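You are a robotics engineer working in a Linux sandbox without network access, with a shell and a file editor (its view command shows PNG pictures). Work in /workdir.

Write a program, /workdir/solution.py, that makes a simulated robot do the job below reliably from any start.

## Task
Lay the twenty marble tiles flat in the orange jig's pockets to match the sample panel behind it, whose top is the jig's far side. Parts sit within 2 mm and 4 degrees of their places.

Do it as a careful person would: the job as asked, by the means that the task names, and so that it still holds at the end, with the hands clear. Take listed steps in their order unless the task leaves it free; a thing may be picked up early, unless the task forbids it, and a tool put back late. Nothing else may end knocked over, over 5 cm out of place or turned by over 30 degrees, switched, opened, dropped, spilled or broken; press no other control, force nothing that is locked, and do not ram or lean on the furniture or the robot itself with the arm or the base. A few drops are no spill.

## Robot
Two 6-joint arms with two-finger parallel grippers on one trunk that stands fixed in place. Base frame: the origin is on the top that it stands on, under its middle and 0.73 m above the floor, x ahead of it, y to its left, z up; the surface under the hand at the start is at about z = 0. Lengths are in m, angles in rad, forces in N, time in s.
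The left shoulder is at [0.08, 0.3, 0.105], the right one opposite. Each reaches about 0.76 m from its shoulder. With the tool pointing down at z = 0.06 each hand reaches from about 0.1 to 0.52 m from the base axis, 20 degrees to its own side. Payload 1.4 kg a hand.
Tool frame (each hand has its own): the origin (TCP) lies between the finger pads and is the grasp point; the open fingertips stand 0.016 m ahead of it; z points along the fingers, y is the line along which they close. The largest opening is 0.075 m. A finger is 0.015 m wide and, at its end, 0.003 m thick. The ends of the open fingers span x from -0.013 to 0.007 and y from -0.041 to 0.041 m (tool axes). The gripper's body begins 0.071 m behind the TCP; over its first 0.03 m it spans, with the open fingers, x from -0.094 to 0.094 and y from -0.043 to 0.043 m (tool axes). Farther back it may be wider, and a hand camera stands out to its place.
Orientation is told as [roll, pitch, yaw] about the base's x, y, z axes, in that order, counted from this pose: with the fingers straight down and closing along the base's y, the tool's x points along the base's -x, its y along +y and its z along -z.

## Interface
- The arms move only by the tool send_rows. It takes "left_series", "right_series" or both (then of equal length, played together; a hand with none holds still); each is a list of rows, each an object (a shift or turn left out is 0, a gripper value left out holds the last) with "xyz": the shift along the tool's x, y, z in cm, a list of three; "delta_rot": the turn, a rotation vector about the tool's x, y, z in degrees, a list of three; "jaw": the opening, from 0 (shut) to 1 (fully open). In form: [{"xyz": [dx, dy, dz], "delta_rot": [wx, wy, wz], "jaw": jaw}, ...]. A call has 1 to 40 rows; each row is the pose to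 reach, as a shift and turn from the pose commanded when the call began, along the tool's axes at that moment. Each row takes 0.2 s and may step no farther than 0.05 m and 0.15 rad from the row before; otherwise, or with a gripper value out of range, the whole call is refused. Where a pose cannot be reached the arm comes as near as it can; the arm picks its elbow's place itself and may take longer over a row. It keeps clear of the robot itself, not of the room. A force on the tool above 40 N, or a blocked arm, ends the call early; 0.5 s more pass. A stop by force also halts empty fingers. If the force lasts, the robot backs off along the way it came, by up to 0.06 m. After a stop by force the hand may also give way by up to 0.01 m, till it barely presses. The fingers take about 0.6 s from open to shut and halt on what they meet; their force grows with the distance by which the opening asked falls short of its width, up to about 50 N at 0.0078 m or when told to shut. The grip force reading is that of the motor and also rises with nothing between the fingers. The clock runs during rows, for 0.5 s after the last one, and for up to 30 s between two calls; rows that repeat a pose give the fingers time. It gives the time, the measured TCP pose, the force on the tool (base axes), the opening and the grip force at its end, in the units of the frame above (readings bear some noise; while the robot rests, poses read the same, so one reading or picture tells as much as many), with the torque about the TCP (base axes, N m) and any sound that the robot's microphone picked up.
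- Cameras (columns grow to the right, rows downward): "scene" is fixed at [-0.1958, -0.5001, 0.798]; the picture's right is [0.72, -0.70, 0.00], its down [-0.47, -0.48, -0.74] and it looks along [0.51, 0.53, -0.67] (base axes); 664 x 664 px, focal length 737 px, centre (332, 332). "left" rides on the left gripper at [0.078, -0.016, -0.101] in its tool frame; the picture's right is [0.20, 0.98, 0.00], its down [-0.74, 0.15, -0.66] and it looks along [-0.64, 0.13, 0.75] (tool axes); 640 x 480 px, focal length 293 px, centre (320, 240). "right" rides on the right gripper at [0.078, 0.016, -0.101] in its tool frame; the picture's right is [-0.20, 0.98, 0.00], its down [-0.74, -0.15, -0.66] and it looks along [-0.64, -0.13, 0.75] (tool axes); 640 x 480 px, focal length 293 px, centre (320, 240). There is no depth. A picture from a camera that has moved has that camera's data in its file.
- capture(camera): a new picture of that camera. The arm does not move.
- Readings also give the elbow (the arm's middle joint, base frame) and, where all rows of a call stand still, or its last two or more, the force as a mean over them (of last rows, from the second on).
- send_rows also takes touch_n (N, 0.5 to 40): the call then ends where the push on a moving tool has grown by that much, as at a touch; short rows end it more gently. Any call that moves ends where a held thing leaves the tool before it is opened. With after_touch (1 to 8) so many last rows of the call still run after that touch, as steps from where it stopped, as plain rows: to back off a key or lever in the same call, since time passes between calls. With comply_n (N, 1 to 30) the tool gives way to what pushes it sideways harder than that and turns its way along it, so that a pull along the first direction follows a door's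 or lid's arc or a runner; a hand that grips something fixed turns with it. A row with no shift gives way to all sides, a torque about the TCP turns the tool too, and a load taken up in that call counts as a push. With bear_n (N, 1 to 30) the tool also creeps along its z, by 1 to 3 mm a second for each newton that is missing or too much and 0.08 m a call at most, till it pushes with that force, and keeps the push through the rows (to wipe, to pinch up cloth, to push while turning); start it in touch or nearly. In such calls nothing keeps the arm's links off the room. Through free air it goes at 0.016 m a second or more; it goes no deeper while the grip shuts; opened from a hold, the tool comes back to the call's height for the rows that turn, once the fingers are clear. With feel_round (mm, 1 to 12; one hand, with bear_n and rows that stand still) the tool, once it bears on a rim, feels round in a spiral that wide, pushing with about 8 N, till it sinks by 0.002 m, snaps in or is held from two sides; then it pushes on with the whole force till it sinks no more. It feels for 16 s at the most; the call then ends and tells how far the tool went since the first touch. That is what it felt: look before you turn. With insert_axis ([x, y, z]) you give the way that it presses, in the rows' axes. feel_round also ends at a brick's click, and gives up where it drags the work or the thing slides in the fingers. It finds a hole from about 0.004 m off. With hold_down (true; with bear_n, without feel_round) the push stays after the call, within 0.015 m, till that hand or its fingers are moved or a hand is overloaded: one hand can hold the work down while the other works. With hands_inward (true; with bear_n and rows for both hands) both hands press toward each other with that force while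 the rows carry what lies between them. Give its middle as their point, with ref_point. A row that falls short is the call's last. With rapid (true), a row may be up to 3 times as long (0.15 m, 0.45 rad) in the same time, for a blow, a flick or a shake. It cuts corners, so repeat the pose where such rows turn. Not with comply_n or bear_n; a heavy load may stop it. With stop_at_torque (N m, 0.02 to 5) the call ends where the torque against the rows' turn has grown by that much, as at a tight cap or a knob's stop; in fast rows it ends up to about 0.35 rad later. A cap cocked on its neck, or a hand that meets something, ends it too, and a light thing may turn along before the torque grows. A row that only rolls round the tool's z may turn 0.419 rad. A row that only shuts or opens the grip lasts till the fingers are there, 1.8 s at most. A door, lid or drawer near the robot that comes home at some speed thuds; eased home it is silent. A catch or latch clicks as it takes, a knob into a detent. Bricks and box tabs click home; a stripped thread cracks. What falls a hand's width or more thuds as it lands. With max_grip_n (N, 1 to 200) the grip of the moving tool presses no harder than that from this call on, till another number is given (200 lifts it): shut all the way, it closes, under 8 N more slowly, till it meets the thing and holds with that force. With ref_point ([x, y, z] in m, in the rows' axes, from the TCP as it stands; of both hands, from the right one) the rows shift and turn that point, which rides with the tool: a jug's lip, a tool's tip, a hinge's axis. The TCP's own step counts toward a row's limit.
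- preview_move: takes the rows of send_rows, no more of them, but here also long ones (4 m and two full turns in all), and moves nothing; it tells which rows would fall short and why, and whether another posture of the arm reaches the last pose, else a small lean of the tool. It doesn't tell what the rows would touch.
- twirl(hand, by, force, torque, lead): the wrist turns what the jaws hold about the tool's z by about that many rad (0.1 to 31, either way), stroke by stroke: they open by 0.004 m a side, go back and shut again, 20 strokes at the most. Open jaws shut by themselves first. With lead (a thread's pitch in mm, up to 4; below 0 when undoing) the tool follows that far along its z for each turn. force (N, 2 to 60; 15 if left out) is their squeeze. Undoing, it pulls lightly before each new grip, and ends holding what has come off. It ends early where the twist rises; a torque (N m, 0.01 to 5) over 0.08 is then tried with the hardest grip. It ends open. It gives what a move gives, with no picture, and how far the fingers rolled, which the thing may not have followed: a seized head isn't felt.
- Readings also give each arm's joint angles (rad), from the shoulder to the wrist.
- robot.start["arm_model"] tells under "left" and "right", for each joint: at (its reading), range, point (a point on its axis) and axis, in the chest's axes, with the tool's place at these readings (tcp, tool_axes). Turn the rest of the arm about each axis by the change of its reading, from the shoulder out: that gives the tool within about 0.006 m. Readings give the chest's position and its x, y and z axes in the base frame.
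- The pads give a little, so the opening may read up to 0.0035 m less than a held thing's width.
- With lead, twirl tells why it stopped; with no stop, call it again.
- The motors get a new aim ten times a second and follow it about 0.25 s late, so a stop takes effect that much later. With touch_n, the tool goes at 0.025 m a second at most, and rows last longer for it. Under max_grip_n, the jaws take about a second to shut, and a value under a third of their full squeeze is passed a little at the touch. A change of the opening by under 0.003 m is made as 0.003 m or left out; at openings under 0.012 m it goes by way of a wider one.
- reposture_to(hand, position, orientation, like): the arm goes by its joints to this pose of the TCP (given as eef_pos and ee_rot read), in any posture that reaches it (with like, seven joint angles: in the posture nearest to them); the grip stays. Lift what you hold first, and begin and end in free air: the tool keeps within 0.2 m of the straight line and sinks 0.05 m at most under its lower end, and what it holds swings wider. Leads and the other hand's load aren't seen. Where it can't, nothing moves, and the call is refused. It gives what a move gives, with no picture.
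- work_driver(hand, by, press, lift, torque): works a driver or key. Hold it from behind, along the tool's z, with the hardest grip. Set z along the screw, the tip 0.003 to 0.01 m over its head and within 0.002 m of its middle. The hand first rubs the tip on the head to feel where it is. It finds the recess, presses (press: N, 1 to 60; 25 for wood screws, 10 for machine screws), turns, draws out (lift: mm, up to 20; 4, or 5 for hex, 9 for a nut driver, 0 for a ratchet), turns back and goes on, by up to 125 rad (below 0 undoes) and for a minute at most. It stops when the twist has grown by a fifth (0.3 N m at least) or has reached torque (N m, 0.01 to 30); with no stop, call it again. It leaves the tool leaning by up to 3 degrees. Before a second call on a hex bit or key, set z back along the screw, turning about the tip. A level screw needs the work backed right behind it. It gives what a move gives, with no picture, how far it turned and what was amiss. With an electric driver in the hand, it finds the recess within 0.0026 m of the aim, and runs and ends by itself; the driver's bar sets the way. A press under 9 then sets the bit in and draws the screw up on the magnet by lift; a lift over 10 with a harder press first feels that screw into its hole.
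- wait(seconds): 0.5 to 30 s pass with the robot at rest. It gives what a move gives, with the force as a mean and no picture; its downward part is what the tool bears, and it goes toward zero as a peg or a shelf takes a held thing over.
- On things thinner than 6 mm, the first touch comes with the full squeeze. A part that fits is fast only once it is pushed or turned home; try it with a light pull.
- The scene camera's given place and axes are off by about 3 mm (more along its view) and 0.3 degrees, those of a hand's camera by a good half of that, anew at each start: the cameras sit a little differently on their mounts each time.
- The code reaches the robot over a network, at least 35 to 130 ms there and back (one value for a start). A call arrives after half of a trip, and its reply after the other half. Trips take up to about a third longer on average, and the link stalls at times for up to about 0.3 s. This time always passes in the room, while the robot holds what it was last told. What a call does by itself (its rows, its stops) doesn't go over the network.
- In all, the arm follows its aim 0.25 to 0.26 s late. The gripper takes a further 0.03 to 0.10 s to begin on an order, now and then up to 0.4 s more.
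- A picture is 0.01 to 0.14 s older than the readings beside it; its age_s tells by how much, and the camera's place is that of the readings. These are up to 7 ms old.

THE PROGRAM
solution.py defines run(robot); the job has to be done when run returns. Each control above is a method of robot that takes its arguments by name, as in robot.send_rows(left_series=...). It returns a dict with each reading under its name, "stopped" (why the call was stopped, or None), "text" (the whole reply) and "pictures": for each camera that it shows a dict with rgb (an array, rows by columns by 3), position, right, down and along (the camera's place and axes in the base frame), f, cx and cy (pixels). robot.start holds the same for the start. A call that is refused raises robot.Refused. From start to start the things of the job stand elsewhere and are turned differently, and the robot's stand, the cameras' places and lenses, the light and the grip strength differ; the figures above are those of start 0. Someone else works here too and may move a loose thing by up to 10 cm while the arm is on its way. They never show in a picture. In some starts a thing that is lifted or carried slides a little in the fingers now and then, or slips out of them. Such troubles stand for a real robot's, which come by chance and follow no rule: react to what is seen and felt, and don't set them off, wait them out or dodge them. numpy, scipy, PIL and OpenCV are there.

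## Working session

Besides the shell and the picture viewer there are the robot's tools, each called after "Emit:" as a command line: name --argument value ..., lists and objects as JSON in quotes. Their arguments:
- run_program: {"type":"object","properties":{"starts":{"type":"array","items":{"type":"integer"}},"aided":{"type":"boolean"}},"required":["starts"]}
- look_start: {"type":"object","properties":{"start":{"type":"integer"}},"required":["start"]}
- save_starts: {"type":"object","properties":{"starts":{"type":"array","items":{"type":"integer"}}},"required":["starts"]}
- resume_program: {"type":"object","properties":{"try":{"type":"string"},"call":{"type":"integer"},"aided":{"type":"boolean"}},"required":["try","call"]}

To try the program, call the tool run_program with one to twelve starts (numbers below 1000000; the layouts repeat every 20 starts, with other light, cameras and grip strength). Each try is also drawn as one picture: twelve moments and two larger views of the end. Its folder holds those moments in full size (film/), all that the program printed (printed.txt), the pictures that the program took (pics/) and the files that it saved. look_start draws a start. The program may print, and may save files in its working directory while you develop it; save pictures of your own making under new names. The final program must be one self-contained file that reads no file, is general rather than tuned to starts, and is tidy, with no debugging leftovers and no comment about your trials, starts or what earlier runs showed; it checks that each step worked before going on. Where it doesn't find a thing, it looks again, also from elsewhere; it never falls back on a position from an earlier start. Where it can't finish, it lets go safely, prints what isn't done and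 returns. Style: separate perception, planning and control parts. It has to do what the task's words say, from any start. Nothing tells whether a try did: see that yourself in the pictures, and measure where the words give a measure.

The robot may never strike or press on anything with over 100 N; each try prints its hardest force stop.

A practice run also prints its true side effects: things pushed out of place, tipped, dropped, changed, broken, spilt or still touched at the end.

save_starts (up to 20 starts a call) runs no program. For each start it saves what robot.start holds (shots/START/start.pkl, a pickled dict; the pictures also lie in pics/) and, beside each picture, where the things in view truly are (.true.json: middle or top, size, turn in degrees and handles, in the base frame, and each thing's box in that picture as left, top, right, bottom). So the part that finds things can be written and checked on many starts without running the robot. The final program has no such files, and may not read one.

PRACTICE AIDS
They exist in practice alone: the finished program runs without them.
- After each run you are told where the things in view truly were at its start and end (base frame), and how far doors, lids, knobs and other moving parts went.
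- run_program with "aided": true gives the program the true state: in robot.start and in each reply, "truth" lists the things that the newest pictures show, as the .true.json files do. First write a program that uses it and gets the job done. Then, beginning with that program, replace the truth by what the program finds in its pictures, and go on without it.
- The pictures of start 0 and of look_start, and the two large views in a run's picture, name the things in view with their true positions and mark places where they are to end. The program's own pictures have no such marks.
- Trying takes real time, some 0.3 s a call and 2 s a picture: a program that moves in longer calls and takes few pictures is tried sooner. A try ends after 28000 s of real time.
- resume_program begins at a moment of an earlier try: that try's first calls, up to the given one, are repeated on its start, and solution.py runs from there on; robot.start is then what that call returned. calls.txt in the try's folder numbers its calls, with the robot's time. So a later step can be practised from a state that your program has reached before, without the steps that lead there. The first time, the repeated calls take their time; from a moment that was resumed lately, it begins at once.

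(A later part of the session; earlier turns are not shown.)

View /workdir/v/a.png

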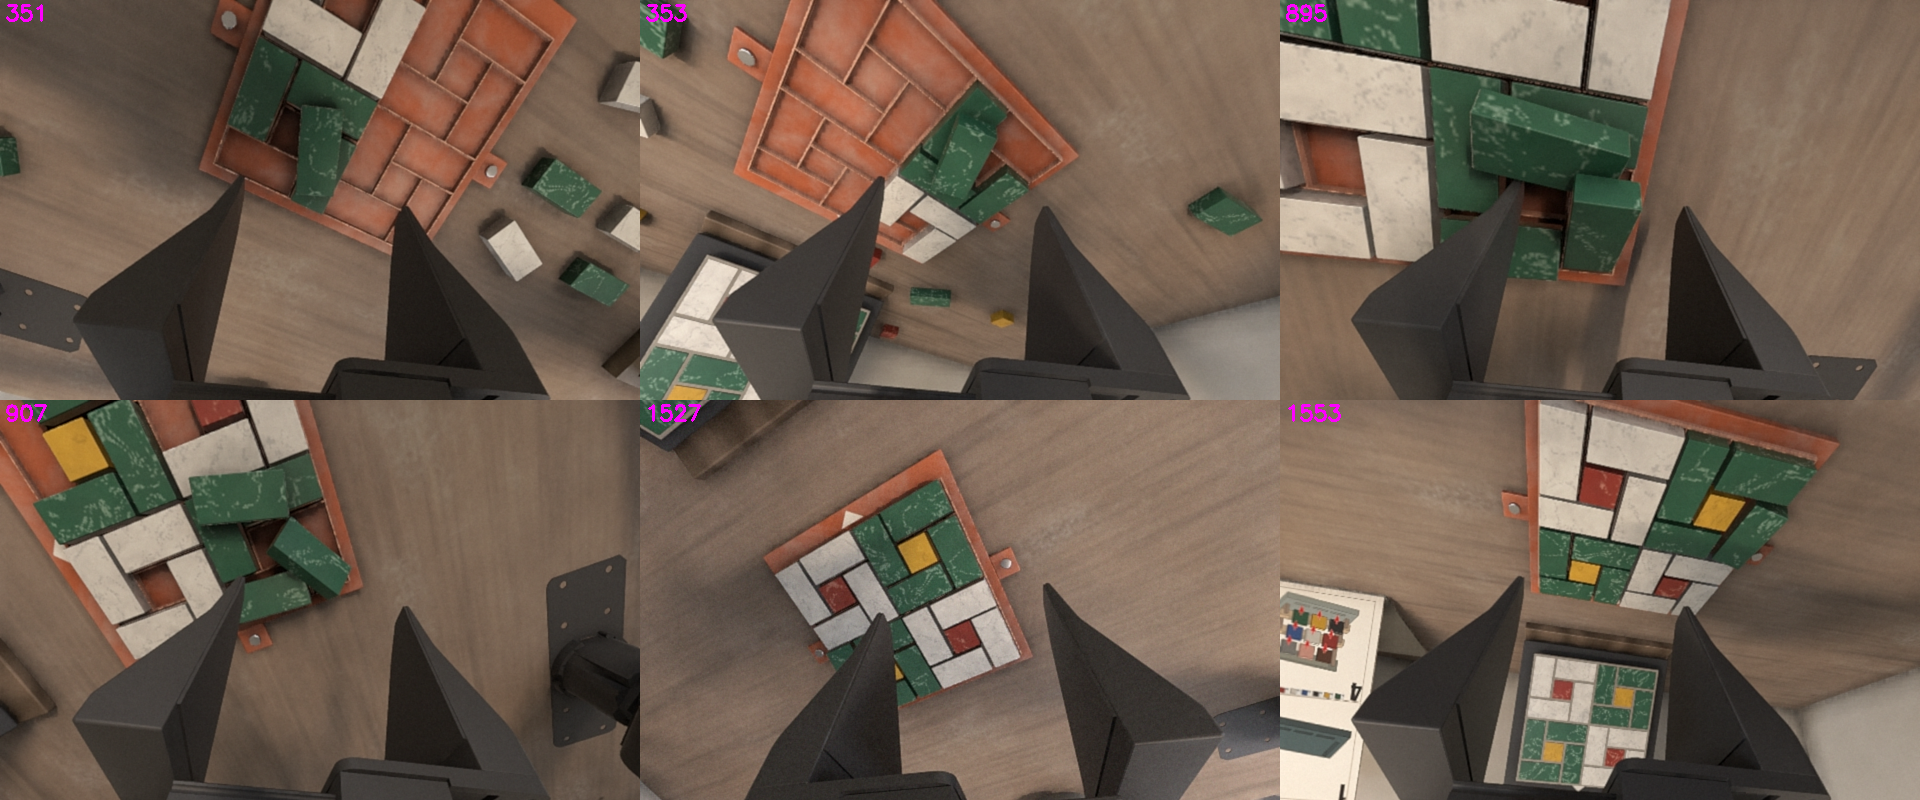

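```bash
cd /workdir; wc -l parts/*.py; cat parts/a_head.py parts/a_kin.py
```

```text
   202 parts/a_head.py
   108 parts/a_kin.py
   471 parts/b_percept.py
   179 parts/b_psearch.py
    98 parts/b_qjig.py
    82 parts/c_calib.py
   196 parts/d_bench.py
   263 parts/e_plan.py
   168 parts/f_control.py
   412 parts/g_job.py
    73 parts/z_dev.py
    16 parts/zz_stress.py
  2268 total
"""Lay twenty marble tiles in the jig's pockets so that they match the sample panel.

The file has four parts: geometry, perception, planning and control; run() ties them together.
Lengths are in m and angles in rad. Poses are 4 x 4 matrices in the robot's base frame.
"""
import copy
import functools
import itertools
from collections import namedtuple

import cv2
import numpy as np
from scipy.optimize import linear_sum_assignment
from scipy.spatial.transform import Rotation

# ======================================================================================
# Geometry
# ======================================================================================

MM = 0.001
DEG = np.pi / 180
SIDES = ("left", "right")

# ---- Poses ---------------------------------------------------------------------------

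inverse = np.linalg.inv


def turn(vector):
    vector = np.asarray(vector, float)
    return Rotation.from_rotvec(vector.reshape(-1, 3)).as_matrix().reshape(vector.shape[:-1] + (3, 3))


def turn_x(angle):
    return turn(np.multiply.outer(angle, [1, 0, 0]))


def turn_y(angle):
    return turn(np.multiply.outer(angle, [0, 1, 0]))


def turn_z(angle):
    return turn(np.multiply.outer(angle, [0, 0, 1]))


def make_pose(rotation=np.eye(3), position=(0, 0, 0)):
    pose = np.zeros(np.broadcast_shapes(np.shape(rotation)[:-2], np.shape(position)[:-1]) + (4, 4))
    pose[..., :3, :3], pose[..., :3, 3], pose[..., 3, 3] = rotation, position, 1
    return pose


def apply(pose, points):
    shift = pose[..., :3, 3] if np.ndim(points) == 1 else pose[..., None, :3, 3]
    return np.asarray(points) @ np.swapaxes(pose[..., :3, :3], -1, -2) + shift


def nudge(pose, step):
    """The pose shifted by step[:3] and turned about its own origin by step[3:]."""
    return make_pose(turn(step[..., 3:]) @ pose[..., :3, :3], pose[..., :3, 3] + step[..., :3])


def difference(goal, pose):
    """The step that nudges pose onto goal."""
    rotation = Rotation.from_matrix(goal[..., :3, :3] @ np.swapaxes(pose[..., :3, :3], -1, -2))
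    return np.concatenate([goal[..., :3, 3] - pose[..., :3, 3], rotation.as_rotvec()], -1)


def carried_step(start, end):
    """The matrix that turns a nudge about one point into the same motion as a nudge about another."""
    matrix = np.eye(6)
    matrix[:3, 3:] = np.cross(np.eye(3), end - start).T
    return matrix


def raised(pose, height):
    return make_pose(position=np.multiply.outer(height, [0, 0, 1])) @ pose


def yaw_of(pose):
    return np.arctan2(pose[..., 1, 0], pose[..., 0, 0])


def spread(*sigmas):
    """A covariance with these standard deviations."""
    return np.diag(np.square(sigmas))


def flat_spread(shift, yaw):
    """The covariance of a thing that is known to lie flat."""
    return spread(shift, shift, 0.03 * MM, 0.03 * DEG, 0.03 * DEG, yaw)


class Box:
    def __init__(self, pose, half):
        self.pose, self.half = pose, np.asarray(half)

    @staticmethod
    def between(frame, low, high):
        return Box(frame @ make_pose(position=np.add(low, high) / 2), np.subtract(high, low) / 2)

    @property
    def xy(self):
        return self.pose[:2, 3]

    def corners(self):
        return apply(self.pose, np.array(list(itertools.product((-1, 1), repeat=3))) * self.half)

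    def distance(self, points):
        """Distance of points from the surface, below zero inside."""
        beyond = np.abs(apply(inverse(self.pose), points)) - self.half
        return np.linalg.norm(np.maximum(beyond, 0), axis=-1) + np.minimum(beyond.max(-1), 0)


# ---- Tiles, jig and workstation ------------------------------------------------------

PITCH = 30 * MM
TILE_HEIGHT = 15 * MM
LONG = (57 * MM, 27 * MM, TILE_HEIGHT)
SQUARE = (27 * MM, 27 * MM, TILE_HEIGHT)
TILE_SIZES = {"white": LONG, "green": LONG, "red": SQUARE, "yellow": SQUARE}

FLOOR = 8 * MM
RIB_TOP = 13 * MM
LAID_TOP = FLOOR + TILE_HEIGHT
PLATE = np.array([[-100, -100], [110, -100], [110, 100], [-100, 100]]) * MM

# Pockets as (row, column, rows, columns); row 0 is the far side, column 0 the left one.
PINWHEEL = [(0, 0, 2, 1), (0, 1, 1, 2), (1, 2, 2, 1), (2, 0, 1, 2), (1, 1, 1, 1)]
POCKETS = [(r + top, c + left, h, w) for top in (0, 3) for left in (0, 3) for r, c, h, w in PINWHEEL]


class Tile(Box):
    """A tile: its colour, the pose of its middle and how well that is known.

    Its z is the axis nearest to upright, so a tile that stands on an edge has its size in another order.
    """

    def __init__(self, colour, pose, covariance=None, size=None):
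        self.size = size or TILE_SIZES[colour]
        super().__init__(pose, np.array(self.size) / 2)
        self.colour, self.covariance = colour, covariance
        self.prior = pose, covariance
        self.match, self.support, self.seen = 0.0, 0.0, 0

    def moved_to(self, pose, covariance):
        return Tile(self.colour, pose, covariance, self.size)

    @property
    def lies_flat(self):
        return self.size[2] == TILE_HEIGHT

    @property
    def symmetry(self):
        return np.pi / 2 if self.half[0] == self.half[1] else np.pi

    def alike(self, pose):
        """All poses in which the tile fills the same space as in this one."""
        return pose @ make_pose(turn_z(np.arange(0, 1.99 * np.pi, self.symmetry)))


def pocket_pose(jig, pocket):
    """The pose of a tile that lies in this pocket."""
    row, column, rows, columns = pocket
    middle = [(3 - row - rows / 2) * PITCH, (3 - column - columns / 2) * PITCH, FLOOR + TILE_HEIGHT / 2]
    return jig @ make_pose(turn_z(np.pi / 2 if columns > rows else 0), middle)


def rib_segments():
    """The middle lines of the ribs' tops in the jig's frame, cell by cell."""
    ends = set()
    for row, column, rows, columns in POCKETS:
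        for r in range(row, row + rows):
            ends |= {((r, c), (r + 1, c)) for c in (column, column + columns)}
        for c in range(column, column + columns):
            ends |= {((r, c), (r, c + 1)) for r in (row, row + rows)}
    flat = (3 - np.array(sorted(ends))) * PITCH
    return np.concatenate([flat, np.full((len(flat), 2, 1), RIB_TOP)], axis=2)


RIBS = rib_segments()
PANEL_MIDDLE = np.array([0.254, 0, 0.12])


def over_jig(jig, xy, margin=0.0):
    local = (xy - jig[:2, 3]) @ jig[:2, :2]
    return np.all((local > PLATE.min(0) - margin) & (local < PLATE.max(0) + margin), axis=-1)


def jig_boxes(jig):
    """The bench, the jig's plate and the block that its ribs enclose."""
    return [Box.between(jig, (-2, -2, -0.05), (2, 2, 0)), Box.between(jig, (*PLATE.min(0), -0.05), (*PLATE.max(0), FLOOR)),
            Box.between(jig, RIBS.min((0, 1)) * [1, 1, 0], RIBS.max((0, 1)))]


def furniture(jig):
    """Keep-out boxes for what is built round the jig: sample panel and its foot, board, display stand, walls."""
    return [Box.between(jig @ make_pose(turn_y(30 * DEG), (0.207, 0, 0)), (-0.018, -0.115, 0.01), (0.08, 0.115, 0.285)),
            Box.between(jig, (0.2, -0.115, -0.05), (0.37, 0.115, 0.014)),
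            Box.between(jig @ make_pose(turn_y(28 * DEG), (0.173, 0, 0)), (0, -0.75, 0), (0.1, -0.285, 0.31)),
            Box.between(jig, (-0.115, -1.2, -0.05), (0.11, -0.378, 0.06)),
            Box.between(jig, (-1.0, 0.487, -0.1), (1.0, 1.0, 2.0)),
            Box.between(jig, (0.388, -2.0, -0.1), (1.0, 1.0, 2.0))]


# ---- The robot -----------------------------------------------------------------------

TOOL_DOWN = np.diag([-1.0, 1.0, -1.0])
TIP = 15.5 * MM
TIP_HALF_WIDTH = 5.8 * MM
MAX_OPENING = 75 * MM

ARM_BASES = {"left": np.array([0.06, 0.3, 0.105]), "right": np.array([0.06, -0.3, 0.105])}
OUTWARD = {"left": 1, "right": -1}
SHOULDER_OFFSET, UPPER_ARM, FOREARM, FOREARM_BEND, WRIST_LINK = 0.02, 0.264, 0.25224, 0.24017, 0.074
WRIST_IN_TOOL = np.array([-0.044, 0, -0.1662])
JOINT_RANGES = np.array([[-2.2, 2.2], [-1.536, 2.059], [0.4, 3.054], [-1.536, 1.536], [-1.536, 1.536], [-2.059, 2.059]])

BASE_PLATES = [Box(make_pose(position=base * [1, 1, 0]), (0.037, 0.101, 0.02)) for base in ARM_BASES.values()]
# Spheres as (x, y, z, radius).
MAST = np.array([[0, 0, -0.01, 0.06], [0, 0, 0.05, 0.042]] + [[0.02 - 0.33 * z, 0, z, 0.03] for z in np.arange(0.1, 0.6, 0.05)])
GRIPPER = np.array([[-65, 30, -85, 26], [-65, -30, -85, 26], [-15, 30, -82, 24], [-15, -30, -82, 24], [82, 12, -106, 20],
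                    [82, -12, -106, 20], [35, 0, -118, 20], [-44, 0, -120, 34], [-44, 0, -170, 34]]) * MM
GUARDED_HAND = np.array([[5, 41, -1, 16], [5, -41, -1, 16], [-19, 36, -22, 28], [-19, -36, -22, 28], [-1, 56, -58, 24],
                         [-1, -56, -58, 24], [-65, 48, -70, 34], [-65, -48, -70, 34], [89, 21, -126, 24]]) * MM


def other_side(side):
    return SIDES[side == "left"]


def joint_angles(side, pose):
    """The joint angles that give this tool pose, or that stretch the arm toward it."""
    wrist = apply(pose, WRIST_IN_TOOL) - ARM_BASES[side]
    swing = np.arctan2(wrist[..., 1], wrist[..., 0])
    rest = turn_z(-swing) @ pose[..., :3, :3] @ TOOL_DOWN
    lean, roll = np.arctan2(rest[..., 0, 2], rest[..., 2, 2]), -np.arcsin(np.clip(rest[..., 1, 2], -1, 1))
    twist = np.arctan2(rest[..., 1, 0], rest[..., 1, 1])
    out = np.hypot(wrist[..., 0], wrist[..., 1]) - SHOULDER_OFFSET + WRIST_LINK * np.sin(lean)
    up = wrist[..., 2] + WRIST_LINK * np.cos(lean)
    span = np.clip(np.hypot(out, up), UPPER_ARM - FOREARM + MM, UPPER_ARM + FOREARM - 0.1 * MM)
    shoulder = np.arctan2(out, up) - np.arccos((UPPER_ARM ** 2 + span ** 2 - FOREARM ** 2) / (2 * UPPER_ARM * span))
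    elbow = np.arccos((span ** 2 - UPPER_ARM ** 2 - FOREARM ** 2) / (2 * UPPER_ARM * FOREARM)) + FOREARM_BEND
    return np.stack([swing, shoulder, elbow, lean + np.pi - shoulder - elbow, roll, twist], -1)


def joint_axes(side, angles):
    """A point on each joint's axis, the axes, and the tool's pose at these joint angles."""
    swing, shoulder, elbow, wrist, roll, twist = np.moveaxis(angles, -1, 0)
    plane = turn_z(swing)
    lean = shoulder + elbow + wrist - np.pi
    upper, fore, down = ((plane @ turn_y(angle))[..., 2] for angle in (shoulder, shoulder + elbow - FOREARM_BEND, lean + np.pi))
    links = [0 * down, SHOULDER_OFFSET * plane[..., 0], UPPER_ARM * upper, FOREARM * fore, WRIST_LINK * down, 0 * down]
    points = ARM_BASES[side] + np.cumsum(np.stack(links, -2), axis=-2)
    rolled = plane @ turn_y(lean) @ turn_x(roll)
    rotation = rolled @ turn_z(twist) @ TOOL_DOWN
    axes = np.stack([plane[..., 2], plane[..., 1], plane[..., 1], plane[..., 1], rolled[..., 0], rolled[..., 2]], -2)
    return points, axes, make_pose(rotation, points[..., 5, :] - rotation @ WRIST_IN_TOOL)


def joint_margin(angles):
    """How far the tightest joint is from its stop; below zero where the pose is out of reach."""
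    return np.minimum(angles - JOINT_RANGES[:, 0], JOINT_RANGES[:, 1] - angles).min(-1)


def arm_spheres(side, pose):
    """Spheres round an arm at this tool pose: gripper and wrist first, upper arm and its post last."""
    points, axes, _ = joint_axes(side, joint_angles(side, pose))
    base, shoulder, elbow, pitch, wrist = np.moveaxis(points[..., :5, :], -2, 0)
    crook = elbow + 0.06 * np.cross(pitch - elbow, axes[..., 2, :]) / FOREARM
    parts = [(wrist + 0.052 * axes[..., 4, :], 0.038), (pitch, 0.042)]
    parts += [(crook + share * (pitch - crook), 0.036) for share in np.linspace(0, 0.8, 5)] + [(elbow, 0.052)]
    parts += [(shoulder + share * (elbow - shoulder), 0.04) for share in np.linspace(0.8, 0.2, 4)]
    parts += [(base, 0.048), (base - [0, 0, 0.06], 0.042)]
    centres = np.concatenate([apply(pose, GRIPPER[:, :3]), np.stack([centre for centre, _ in parts], -2)], -2)
    radii = np.r_[GRIPPER[:, 3], [radius for _, radius in parts]]
    return np.concatenate([centres, np.broadcast_to(radii[:, None], centres.shape[:-1] + (1,))], -1)


HAND_SPHERES, UPPER_ARM_SPHERES, MOVING_SPHERES = slice(0, len(GRIPPER) + 1), slice(-6, None), slice(0, -2)


def sphere_gap(first, second):
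    """The least gap between two sets of spheres."""
    between = np.linalg.norm(first[..., :, None, :3] - second[..., None, :, :3], axis=-1)
    return (between - first[..., :, None, 3] - second[..., None, :, 3]).min((-1, -2))


def base_gap(side, pose):
    """How far the hand stays from the zone round its own arm's base that the robot won't enter."""
    centres = apply(pose, GUARDED_HAND[:, :3] * [1, -OUTWARD[side], 1]) - ARM_BASES[side]
    foot = Box(make_pose(position=(0, 0, -0.105)), (0.002, 0.07, 0.047)).distance(centres) - 0.033
    return (np.minimum(foot, np.linalg.norm(centres, axis=-1) - 0.058) - GUARDED_HAND[:, 3]).min(-1)


def finger_sections(opening, side):
    """Cross-sections of one finger in the tool's frame, from its tip upward."""
    levels = [(15.6, -5.8, 6.6, 2.6, 2.6), (-11, -27.5, 6.8, 7.5, 5), (-48, -58, 8, 29, 12), (-71, -75, 10, 33, 20)]
    sections = np.array([[[far, 0, z], [near, 0, z], [near, thick, z], [far, thin, z]]
                         for z, far, near, thick, thin in levels]) * MM
    return (sections + [0, opening / 2, 0]) * [1, side, 1]


def finger_points(opening):
    """Points on the outsides of both fingers in the tool's frame, closest together near the tips."""
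    points = []
    for side in (-1, 1):
        tip, middle, root, _ = finger_sections(opening, side)
        for section in [*np.linspace(tip, middle, 5), (middle + root) / 2, root]:
            points += [section[:2], np.linspace(section[2], section[3], 4)]
    return np.concatenate(points)
```

```bash
cd /workdir; cat parts/b_percept.py
```

```text
# ======================================================================================
# Perception
# ======================================================================================

HAND_BODY_ROW = 350
FINGER_OUTLINE = np.array([[6.7, 6.6, -7], [6.6, 2.56, 15.6], [5.7, 0.05, 15.5], [-5.8, 0, 15.2], [-21.5, 0.6, -3.9]]) * MM


def stated_pose(picture):
    """The camera's pose as the picture states it: x right, y down, z along the view."""
    left, _, right = np.linalg.svd(np.array([picture["right"], picture["down"], picture["along"]]).T)
    return make_pose(left @ right, picture["position"])


class View:
    """A picture, the pose of its camera and the pixels that the robot's own hand covers."""

    def __init__(self, picture, pose, covariance):
        self.rgb = cv2.GaussianBlur(np.asarray(picture["rgb"], np.float32), (0, 0), 0.55)
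        self.focal = picture["f"]
        self.centre = np.array([picture["cx"], picture["cy"]]) - 0.5
        self.pose, self.covariance = pose, covariance
        self.prior = pose, covariance
        self.support, self.seen = 0.0, 0
        self.clear = np.ones(self.rgb.shape[:2], np.float32)
        self.clear[:3], self.clear[-3:], self.clear[:, :3], self.clear[:, -3:] = 0, 0, 0, 0

    @property
    def eye(self):
        return self.pose[:3, 3]

    def pixels(self, local):
        return np.where(local[..., 2:] > 0, self.focal * local[..., :2] / np.maximum(local[..., 2:], 1e-3) + self.centre, -99)

    def project(self, points):
        return self.pixels(apply(inverse(self.pose), points))

    def on_plane(self, pixels, height):
        """Where the rays through these pixels meet a level plane; far away if they never do."""
        flat = (np.asarray(pixels) - self.centre) / self.focal
        rays = np.concatenate([flat, np.ones_like(flat[..., :1])], -1) @ self.pose[:3, :3].T
        return self.eye + rays * (height - self.eye[2]) / np.minimum(rays[..., 2:], -1e-3)

    def cover_hand(self, mount, opening):
        for side in (-1, 1):
            sections = self.pixels(apply(inverse(mount), finger_sections(opening, side)))
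            for lower, upper in zip(sections, sections[1:]):
                hull = cv2.convexHull(np.round(np.r_[lower, upper]).astype(np.int32))
                cv2.fillConvexPoly(self.clear, hull, 0)
                cv2.polylines(self.clear, [hull], True, 0, 7)
        self.clear[HAND_BODY_ROW:] = 0

    def cover_solids(self, boxes, spheres):
        """Marks where these things stand between the camera and the bench."""
        rows, columns = np.mgrid[2:self.clear.shape[0]:4, 2:self.clear.shape[1]:4]
        ends = self.on_plane(np.stack([columns, rows], -1), TILE_HEIGHT).reshape(-1, 3)
        rays = (ends - self.eye) / np.linalg.norm(ends - self.eye, axis=1, keepdims=True)
        centres = spheres[:, :3] - self.eye
        along = rays @ centres.T
        behind = (along > 0) & (np.sum(centres ** 2, axis=1) - along ** 2 < spheres[:, 3] ** 2)
        covered = (hidden_by(self, ends, boxes) | behind.any(1)).reshape(rows.shape)
        self.clear[cv2.resize(covered.astype(np.uint8), self.clear.shape[::-1], interpolation=cv2.INTER_NEAREST) > 0] = 0

    def is_clear(self, pixels):
        return sample(self.clear, pixels) > 0.99

    def is_near(self, xy):
        """Whether the camera looks down on this place steeply enough."""
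        return np.linalg.norm(xy - self.eye[:2], axis=-1) < 2.2 * self.eye[2]

    def shows(self, points, blockers=()):
        return self.is_clear(self.project(points)) & ~hidden_by(self, points, blockers)

    def colours(self):
        return classify_colours(self)

    def slopes(self):
        """The colours' slopes to the right and downward, scaled so that a plain edge comes to about one."""
        smooth = np.sqrt(cv2.GaussianBlur(self.rgb, (0, 0), 0.5) + 4)
        across, down = (cv2.Sobel(smooth, cv2.CV_32F, *order, scale=0.125) for order in ((1, 0), (0, 1)))
        scale = cv2.dilate(np.sqrt(np.sum(across ** 2 + down ** 2, axis=2)), np.ones((5, 5)))[..., None] + 0.12
        return across / scale, down / scale


def sample(image, pixels):
    """The image's values at these pixels, zero outside it."""
    flat = np.clip(pixels, -9, 9999).reshape(-1, 2).astype(np.float32)
    padded = np.zeros((len(flat) // 512 + 1, 512, 2), np.float32)
    padded.reshape(-1, 2)[:len(flat)] = flat
    values = cv2.remap(image, padded, None, cv2.INTER_LINEAR)
    return values.reshape((-1,) + image.shape[2:])[:len(flat)].reshape(pixels.shape[:-1] + image.shape[2:])


def ramp(value, low, high):
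    return np.clip((value - low) / (high - low), 0, 1).astype(np.float32)


def classify_colours(view):
    """How much each pixel looks like each material, judged against the bench's wood."""
    log = np.log(cv2.GaussianBlur(view.rgb, (0, 0), 0.8) + 4)
    red, yellow, light = log[..., 0] - log[..., 1], log[..., 1] - log[..., 2], log.mean(2)
    rows, columns = np.mgrid[:red.shape[0]:4, :red.shape[1]:4]
    ground = view.on_plane(np.stack([columns, rows], -1), 0)
    near = (np.abs(ground[..., 0] - 0.32) < 0.32) & (np.abs(ground[..., 1]) < 0.6) & (view.clear[::4, ::4] > 0)
    tints = np.stack([red, yellow, light], -1)[::4, ::4]
    woody = near & (np.abs(tints[..., 0] - 0.18) < 0.12) & (np.abs(tints[..., 1] - 0.15) < 0.17)
    wood = np.median(tints[woody], axis=0) if woody.sum() > 150 else np.array([0.18, 0.14, np.median(light)])
    red, yellow, light = red - wood[0], yellow - wood[1], light - wood[2]
    crimson = 0.85 * (red - 0.2) - yellow
    return {
        "green": ramp(-red, 0.17, 0.27) * ramp(yellow, -0.09, -0.03),
        "yellow": ramp(yellow - np.maximum(red, 0), 0.16, 0.3),
        "red": ramp(red, 0.18, 0.28) * ramp(crimson, 0.07, 0.15),
        "white": ramp(-red - yellow + 0.2 * np.maximum(light, 0), 0.08, 0.15) * ramp(light, -0.35, -0.05)
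        * ramp(red, -0.27, -0.2),
        "orange": ramp(red, 0.1, 0.2) * ramp(crimson, 0.15, 0.07) * ramp(yellow - red, 0.2, 0.1),
        "wood": ramp(np.hypot(red, yellow * 0.8), 0.11, 0.07),
    }


# ---- Edges ---------------------------------------------------------------------------

def points_along(view, starts, ends, spacing=4.0, margin=3.0):
    """Points on segments, evenly spaced in the picture; also their directions and segments' numbers."""
    lengths = np.minimum(np.linalg.norm(view.project(ends) - view.project(starts), axis=1), 400)
    counts = np.maximum(((lengths - 2 * margin) / spacing + 1).astype(int), 0)
    index = np.repeat(np.arange(len(starts)), counts)
    rank = np.arange(len(index)) - np.repeat(np.cumsum(counts) - counts, counts)
    share = 0.5 + (rank - (counts[index] - 1) / 2) * spacing / lengths[index]
    directions = (ends - starts)[index]
    return starts[index] + directions * share[:, None], directions, index


def image_normals(view, points, directions, outward):
    """The points' pixels, and the edge's normals there that point the way of outward."""
    pixels = view.project(points)
    along = view.project(points + directions * 1e-3) - pixels
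    normals = along[:, ::-1] * [-1, 1] / (np.linalg.norm(along, axis=1, keepdims=True) + 1e-12)
    side = np.sum((view.project(points + outward * 1e-4) - pixels) * normals, axis=1)
    return pixels, normals * np.where(side < 0, -1, 1)[:, None]


BEVEL = np.array([0.27, 0.27, 0.4]) * MM
PROFILE_STEP = 0.5
PROFILE_PAD = 4


def profiles(view, pixels, normals, radius):
    """Colours across an edge, averaged along it, and the offsets at which they were taken."""
    reach = int(np.ceil(radius / PROFILE_STEP)) + PROFILE_PAD + 1
    offsets = np.arange(-reach, reach + 1) * PROFILE_STEP
    across = pixels[:, None] + normals[:, None] * offsets[:, None]
    along = normals[:, ::-1] * [-1, 1]
    grid = across[:, :, None] + along[:, None, None] * np.arange(-2, 3)[:, None]
    return sample(view.rgb, grid).mean(2), offsets[PROFILE_PAD:-PROFILE_PAD]


def shifted(profile, steps):
    return profile[:, PROFILE_PAD + steps:profile.shape[1] - PROFILE_PAD + steps]


def best_peak(response, weight, offsets, radius):
    """The offset and strength of each response's best peak."""
    before, here, after = response[:, :-2], response[:, 1:-1], response[:, 2:]
    strength = np.where((here >= before) & (here > after), here * weight[:, 1:-1], 0)
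    best = np.argmax(strength * np.exp(-0.5 * (offsets[1:-1] / radius) ** 2), axis=1)
    at = np.arange(len(best)), best
    fraction = 0.5 * (before[at] - after[at]) / np.minimum(before[at] - 2 * here[at] + after[at], -1e-6)
    return offsets[1:-1][best] + PROFILE_STEP * np.clip(fraction, -1, 1), strength[at]


def tint(rgb):
    """Coordinates in which shade counts for less than hue."""
    log = np.log(rgb + 8)
    return np.stack([log[..., 0] - log[..., 1], 0.8 * (log[..., 1] - log[..., 2]), 0.25 * log.mean(-1)], -1)


def find_steps(view, pixels, normals, inside, radius):
    """Where the colour first leaves that of the face inside the edge, and how plain that step is."""
    profile, offsets = profiles(view, pixels, normals, radius + 1.5)
    response = np.linalg.norm(shifted(profile, 1) - shifted(profile, -1), axis=2)
    unlike = np.linalg.norm(tint(shifted(profile, 0)) - tint(inside)[:, None], axis=2)
    low = unlike[:, :len(offsets) // 2].min(1, keepdims=True)
    limit = low + np.clip(0.45 * (unlike.max(1, keepdims=True) - low), 0.02, 0.16)
    belonging = np.cumsum(np.clip((limit - unlike) / (limit - low), -1, 1), axis=1)
    weight = np.exp((belonging - belonging.max(1, keepdims=True)) / 2.5) * (np.abs(offsets) <= radius + 0.3)
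    offset, strength = best_peak(response, weight, offsets, 1.5 * radius)
    return offset, ramp(strength, 1.2, 5) * ramp(low[:, 0], 0.3, 0.18)


def find_ridges(view, pixels, normals, radius):
    """Where a rib's light top runs; normals point away from its visible flank."""
    profile, offsets = profiles(view, pixels, normals, radius)
    grey = profile.mean(2)
    response = shifted(grey, 0) - (shifted(grey, -3) + shifted(grey, 3)) / 2
    warm = ramp(np.log((shifted(profile, 0)[..., 0] + 4) / (shifted(profile, 0)[..., 2] + 4)), 0.15, 0.3)
    offset, strength = best_peak(response, warm * (shifted(grey, 0) > shifted(grey, -3) - 3), offsets, radius)
    return offset, ramp(strength, 2.5, 9)


def hidden_by(view, points, boxes, margin=0.7 * MM):
    """Which points lie behind one of these boxes."""
    hidden = np.zeros(len(points), bool)
    for box in boxes:
        back = inverse(box.pose)
        eye = apply(back, view.eye)
        rays = apply(back, points) - eye + 1e-12
        first, second = (-box.half - margin - eye) / rays, (box.half + margin - eye) / rays
        enter, leave = np.minimum(first, second).max(1), np.maximum(first, second).min(1)
        hidden |= (enter < leave) & (enter < 1) & (leave > 0)
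    return hidden


def face_spots(view, tile, normal, others):
    """The spots of a tile's face that show, and their colours; None if there are too few."""
    first, second = np.eye(3)[normal == 0]
    grid = np.linspace(-0.75, 0.75, 6)
    points = apply(tile.pose, np.array([normal + a * first + b * second for a in grid for b in grid]) * tile.half)
    pixels = view.project(points)
    shown = view.is_clear(pixels) & ~hidden_by(view, points, others, 0)
    return (points[shown], sample(view.rgb, pixels[shown])) if shown.sum() >= 3 else None


def colours_near(points, spots, colours):
    nearest = np.argsort(np.linalg.norm(points[:, None] - spots, axis=2), axis=1)[:, :7]
    return np.median(colours[nearest], axis=1)


def tile_edges(view, tile, others, top_only):
    """The edges of a tile that can be measured: their ends, outward ways and the faces inside."""
    eye = apply(inverse(tile.pose), view.eye)
    up, sides = np.eye(3)[2], np.array([(1, 0, 0), (0, 1, 0), (-1, 0, 0), (0, -1, 0)], float)
    aheads = np.roll(sides, -1, axis=0)
    rims = view.project(apply(tile.pose, np.array([sides + up, sides + up + 0.1 * aheads, sides - up]) * tile.half))
    along, down = rims[1] - rims[0], rims[2] - rims[0]
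    widths = np.abs(along[:, 0] * down[:, 1] - along[:, 1] * down[:, 0]) / (np.linalg.norm(along, axis=1) + 1e-12)
    widths *= sides @ eye > np.abs(sides) @ tile.half
    top = face_spots(view, tile, up, others)
    edges = []
    for k, (side, ahead) in enumerate(zip(sides, aheads)):
        if top is not None and not 1.6 < widths[k] < 3:
            level = up * (0.3 if 0 < widths[k] < 3 else 1)
            edges.append((side + level - ahead, side + level + ahead, side, top))
        face = face_spots(view, tile, side, others) if widths[k] >= 3 else None
        if face is None:
            continue
        if not top_only:
            edges.append((side - up - ahead, side - up + ahead, -up, face))
        for way, neighbour in ((ahead, (k + 1) % 4), (-ahead, (k - 1) % 4)):
            if widths[neighbour] < 1.6:
                edges.append((side + way + up, side + way - up * (0.2 if top_only else 1), way, face))
    if not edges:
        return None
    starts, ends, outward, faces = zip(*edges)
    half = tile.half - BEVEL
    return apply(tile.pose, starts * half), apply(tile.pose, ends * half), outward @ tile.pose[:3, :3].T, faces


def measure_tile(view, tile, others, top_only, radius):
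    """Edge points of a tile, the pixels where they were found, their normals and weights."""
    edges = tile_edges(view, tile, others, top_only)
    if edges is None:
        return None
    starts, ends, outward, faces = edges
    points, directions, index = points_along(view, starts, ends)
    pixels, normals = image_normals(view, points, directions, outward[index])
    keep = view.is_clear(pixels) & ~hidden_by(view, points, others)
    if keep.sum() < 3:
        return None
    inside = np.concatenate([colours_near(points[keep & (index == k)], *face) for k, face in enumerate(faces)])
    offset, weight = find_steps(view, pixels[keep], normals[keep], inside, radius)
    return points[keep], pixels[keep] + normals[keep] * offset[:, None], normals[keep], weight


def measure_ribs(view, jig, tiles, radius):
    points, directions, _ = points_along(view, apply(jig, RIBS[:, 0]), apply(jig, RIBS[:, 1]), 6.0, 6.0)
    pixels, normals = image_normals(view, points, directions, np.array([0, 0, 1.0]))
    keep = view.is_clear(pixels) & ~hidden_by(view, points, tiles, 2.2 * MM)
    if keep.sum() < 3:
        return None
    offset, weight = find_ridges(view, pixels[keep], normals[keep], radius)
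    return points[keep], pixels[keep] + normals[keep] * offset[:, None], normals[keep], weight


# ---- Fitting -------------------------------------------------------------------------

EDGE_NOISE = 0.6


def edge_terms(view, points, found, normals):
    """Each edge's miss in pixels, and how it changes as its point moves."""
    local = apply(inverse(view.pose), points)
    miss = np.sum((view.pixels(local) - found) * normals, axis=1)
    slope = np.c_[normals, -np.sum(normals * local[:, :2], axis=1) / local[:, 2]] * view.focal / local[:, 2:]
    return miss, slope @ view.pose[:3, :3].T


def rigid_slopes(slope, points, origin):
    return np.c_[slope, np.cross(points - origin, slope)]


def fit(view, radii, jig, tiles=(), held=None, blockers=(), rigid=False):
    """Refines the camera's pose and those of the tiles, all together, from the picture's edges.

    The tiles stand still in the world and a held one rides with the camera. Each starts from its pose
    and is drawn toward its prior. Each is told its new covariance, how many edge points of it showed
    and what share of them bore it out; the view is told the same of the jig's ribs. With rigid, the
    tiles in the world stay at their priors.
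    """
    bodies = [view] + list(tiles) + ([held] if held else [])
    solids = bodies[1:] + list(blockers)
    begun, stiffness = [body.prior[0] for body in bodies], [np.linalg.inv(body.prior[1]) for body in bodies]
    moved = np.array([difference(body.pose, start) for body, start in zip(bodies, begun)])
    if rigid:
        stiffness[1:1 + len(tiles)] = [1e4 * matrix for matrix in stiffness[1:1 + len(tiles)]]
    if held:
        moved[-1] = difference(begun[0] @ inverse(view.pose) @ held.pose, begun[-1])
    for radius in radii:
        found = [measure_ribs(view, jig, solids, radius)]
        for tile in bodies[1:]:
            others = [other for other in solids if other is not tile and np.linalg.norm(other.xy - tile.xy) < 0.13]
            in_jig = tile is not held and over_jig(jig, tile.xy)
            found.append(measure_tile(view, tile, others, in_jig, min(radius, 2) if tile is held else radius))
        anchors = [np.eye(4)] + [inverse(body.pose) for body in bodies[1:]]
        for scale in (0.7 * radius, 0.45 * radius, 0.3 * radius):
            normal_matrix, gradient = np.zeros((6 * len(bodies),) * 2), np.zeros(6 * len(bodies))
            for k, (body, measured) in enumerate(zip(bodies, found)):
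                own = np.arange(6 * k, 6 * k + 6)
                normal_matrix[np.ix_(own, own)] += stiffness[k]
                gradient[own] += stiffness[k] @ moved[k]
                if measured is None:
                    body.seen, body.support = 0, 0.0
                    continue
                points, pixels, normals, weight = measured
                points = apply(body.pose @ anchors[k], points) if k else points
                miss, slope = edge_terms(view, points, pixels, normals)
                body.seen, body.support = len(miss), np.mean((np.abs(miss) < 0.9) & (weight > 0.2))
                if k == 0:
                    slopes = -rigid_slopes(slope, points, view.eye)
                else:
                    slopes = rigid_slopes(slope, points, body.pose[:3, 3])
                    if body is not held:
                        slopes, own = np.c_[-rigid_slopes(slope, points, view.eye), slopes], np.r_[0:6, own]
                weighted = slopes.T * weight / (1 + (miss / scale) ** 2) / EDGE_NOISE ** 2
                normal_matrix[np.ix_(own, own)] += weighted @ slopes
                gradient[own] += weighted @ miss
            moved -= np.linalg.solve(normal_matrix, gradient).reshape(-1, 6)
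            for body, start, step in zip(bodies, begun, moved):
                body.pose = nudge(start, step)
            if held:
                held.pose = view.pose @ inverse(begun[0]) @ held.pose
    covariance = np.linalg.inv(normal_matrix)
    for k, body in enumerate(bodies):
        body.covariance = covariance[6 * k:6 * k + 6, 6 * k:6 * k + 6]


def fit_mount(picture, mount, opening):
    """The camera's true pose on the hand, from the outline of the fingertips, and the share of it that fitted."""
    view = View(picture, mount, None)
    prior = np.linalg.inv(spread(2 * MM, 1.5 * MM, 2 * MM, 0.1 * DEG, 0.1 * DEG, 0.1 * DEG))
    outlines = [(FINGER_OUTLINE + [0, opening / 2, 0]) * [1, side, 1] for side in (-1, 1)]
    starts, ends = np.concatenate([o[:-1] for o in outlines]), np.concatenate([o[1:] for o in outlines])
    outward = np.array([[0, 1, 0], [0, 0, 1], [0, -1, 0], [0, -1, 0]] * 2) * np.repeat([[1, -1, 1], [1, 1, 1]], 4, axis=0)
    moved = np.zeros(6)
    for radius in (10, 7, 4, 2, 1.5):
        points, directions, index = points_along(view, starts, ends, 2.5, 1.8)
        pixels, normals = image_normals(view, points, directions, outward[index])
        dark = np.median(sample(view.rgb, view.project(np.array([[0, s * (opening / 2 + MM), -5 * MM] for s in (-1, 1)]))), 0)
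        offset, weight = find_steps(view, pixels, normals, np.tile(dark, (len(pixels), 1)), radius)
        for scale in (0.7 * radius, 0.45 * radius, 0.3 * radius):
            miss, slope = edge_terms(view, points, pixels + normals * offset[:, None], normals)
            slopes = -rigid_slopes(slope, points, view.eye)
            weighted = slopes.T * weight / (1 + (miss / scale) ** 2) / 0.4 ** 2
            moved -= np.linalg.solve(weighted @ slopes + prior, weighted @ miss + prior @ moved)
            view.pose = nudge(mount, moved)
    return view.pose, np.mean((np.abs(miss) < 0.5) & (weight > 0.3))


# ---- Finding things ------------------------------------------------------------------

def plan_view(view, image, middle, height, size, step):
    """The image redrawn from above on a level square; rows run along x and columns along y."""
    ticks = (np.arange(size) - size // 2) * step
    x, y = np.meshgrid(ticks + middle[0], ticks + middle[1], indexing="ij")
    return sample(image, view.project(np.stack([x, y, np.full_like(x, height)], -1)))


def drawn(polygon, size, step):
    """The convex hull of points (x, y) drawn as a plan view about the origin."""
    canvas = np.zeros((size, size), np.uint8)
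    corners = np.round((polygon[:, ::-1] / step + size // 2) * 16).astype(np.int32)
    cv2.fillConvexPoly(canvas, cv2.convexHull(corners), 1, shift=4)
    return canvas.astype(np.float32)


def match_tile(view, colour, image, middle, foot):
    """The level tile near middle whose outline best covers the colour, and a score up to 1."""
    step, height = 1.5 * MM, foot + TILE_HEIGHT / 2
    likeness = plan_view(view, image * view.clear, middle, height, 125, step)
    known = plan_view(view, view.clear, middle, height, 125, step)
    best = None, -1.0
    tile = Tile(colour, np.eye(4), None)
    for yaw in np.arange(0, tile.symmetry, 6 * DEG):
        tile.pose = make_pose(turn_z(yaw), [*middle, height])
        outline = view.on_plane(view.project(tile.corners()), height)[:, :2] - middle
        whole, top = drawn(outline, 81, step), drawn(outline[1::2], 81, step)
        ring = cv2.dilate(whole, np.ones((7, 7))) - whole
        inner = 0.55 * top + 0.45 * whole if colour == "white" else whole
        shown, filled, spilt = (cv2.matchTemplate(a, b / b.sum(), cv2.TM_CCORR)
                                for a, b in ((known, inner), (likeness, inner), (likeness, ring)))
        score = (filled + 0.85 * (1 - shown)) - 0.7 * spilt - 3 * np.maximum(0.55 - shown, 0)
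        at = np.unravel_index(score.argmax(), score.shape)
        if score[at] > best[1]:
            best = make_pose(turn_z(yaw), [*(middle + (np.array(at) - 22) * step), height]), score[at]
    tile = Tile(colour, best[0], flat_spread(6 * MM, 6 * DEG))
    tile.match = best[1]
    return tile


def silhouette(view, tile, grow=0):
    canvas = np.zeros(view.clear.shape, np.uint8)
    hull = cv2.convexHull(np.round(np.clip(view.project(tile.corners()), -2000, 2000)).astype(np.int32))
    cv2.fillConvexPoly(canvas, hull, 1)
    if grow:
        cv2.polylines(canvas, [hull], True, 1, 2 * grow + 1)
    return canvas > 0


def surround_share(view, tile, names):
    """The share of a band round the tile that shows one of these materials."""
    angles = np.linspace(0, 2 * np.pi, 40, endpoint=False)
    ring = np.c_[np.cos(angles), np.sin(angles), np.zeros(40)] * (tile.half * 1.25 + 12 * MM) - [0, 0, tile.half[2]]
    points = apply(tile.pose, ring)
    pixels = view.project(points)
    pixels = pixels[view.is_clear(pixels) & ~hidden_by(view, points, [tile], 2 * MM)]
    return np.mean(np.max([sample(view.colours[name], pixels) for name in names], axis=0)) if len(pixels) else 0.0


def find_tiles(view, wanted, ignore=(), foot=0.0, colours=tuple(TILE_SIZES)):
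    """Level tiles whose place wanted(xy) accepts, apart from those in ignore."""
    tiles = []
    for colour in colours:
        image = view.colours[colour] * view.clear
        for known in ignore:
            image[silhouette(view, known, 2)] = 0
        blobs = cv2.morphologyEx((image > 0.5).astype(np.uint8), cv2.MORPH_OPEN, np.ones((3, 3)))
        count, labels, stats, _ = cv2.connectedComponentsWithStats(blobs)
        for label in np.flatnonzero(stats[1:, cv2.CC_STAT_AREA] > 30) + 1:
            rest = labels == label
            for _ in range(3):
                depth = cv2.distanceTransform(rest.astype(np.uint8), cv2.DIST_L2, 3)
                core = np.argwhere(depth > 0.8 * depth.max())[:, ::-1]
                seed = core[np.argmin(np.linalg.norm(core - core.mean(0), axis=1))]
                middle = view.on_plane(seed, foot + TILE_HEIGHT / 2)
                if not (view.is_near(middle[:2]) and wanted(middle[:2])):
                    break
                area = silhouette(view, Tile(colour, make_pose(position=middle), None)).sum()
                if not 0.3 * area < rest.sum() < 4 * area:
                    break
                tile = match_tile(view, colour, image, middle[:2], foot)
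                if tile.match < 0.5:
                    break
                tiles.append(tile)
                rest &= ~silhouette(view, tile, 2)
                if not rest.any():
                    break
    return tiles
```

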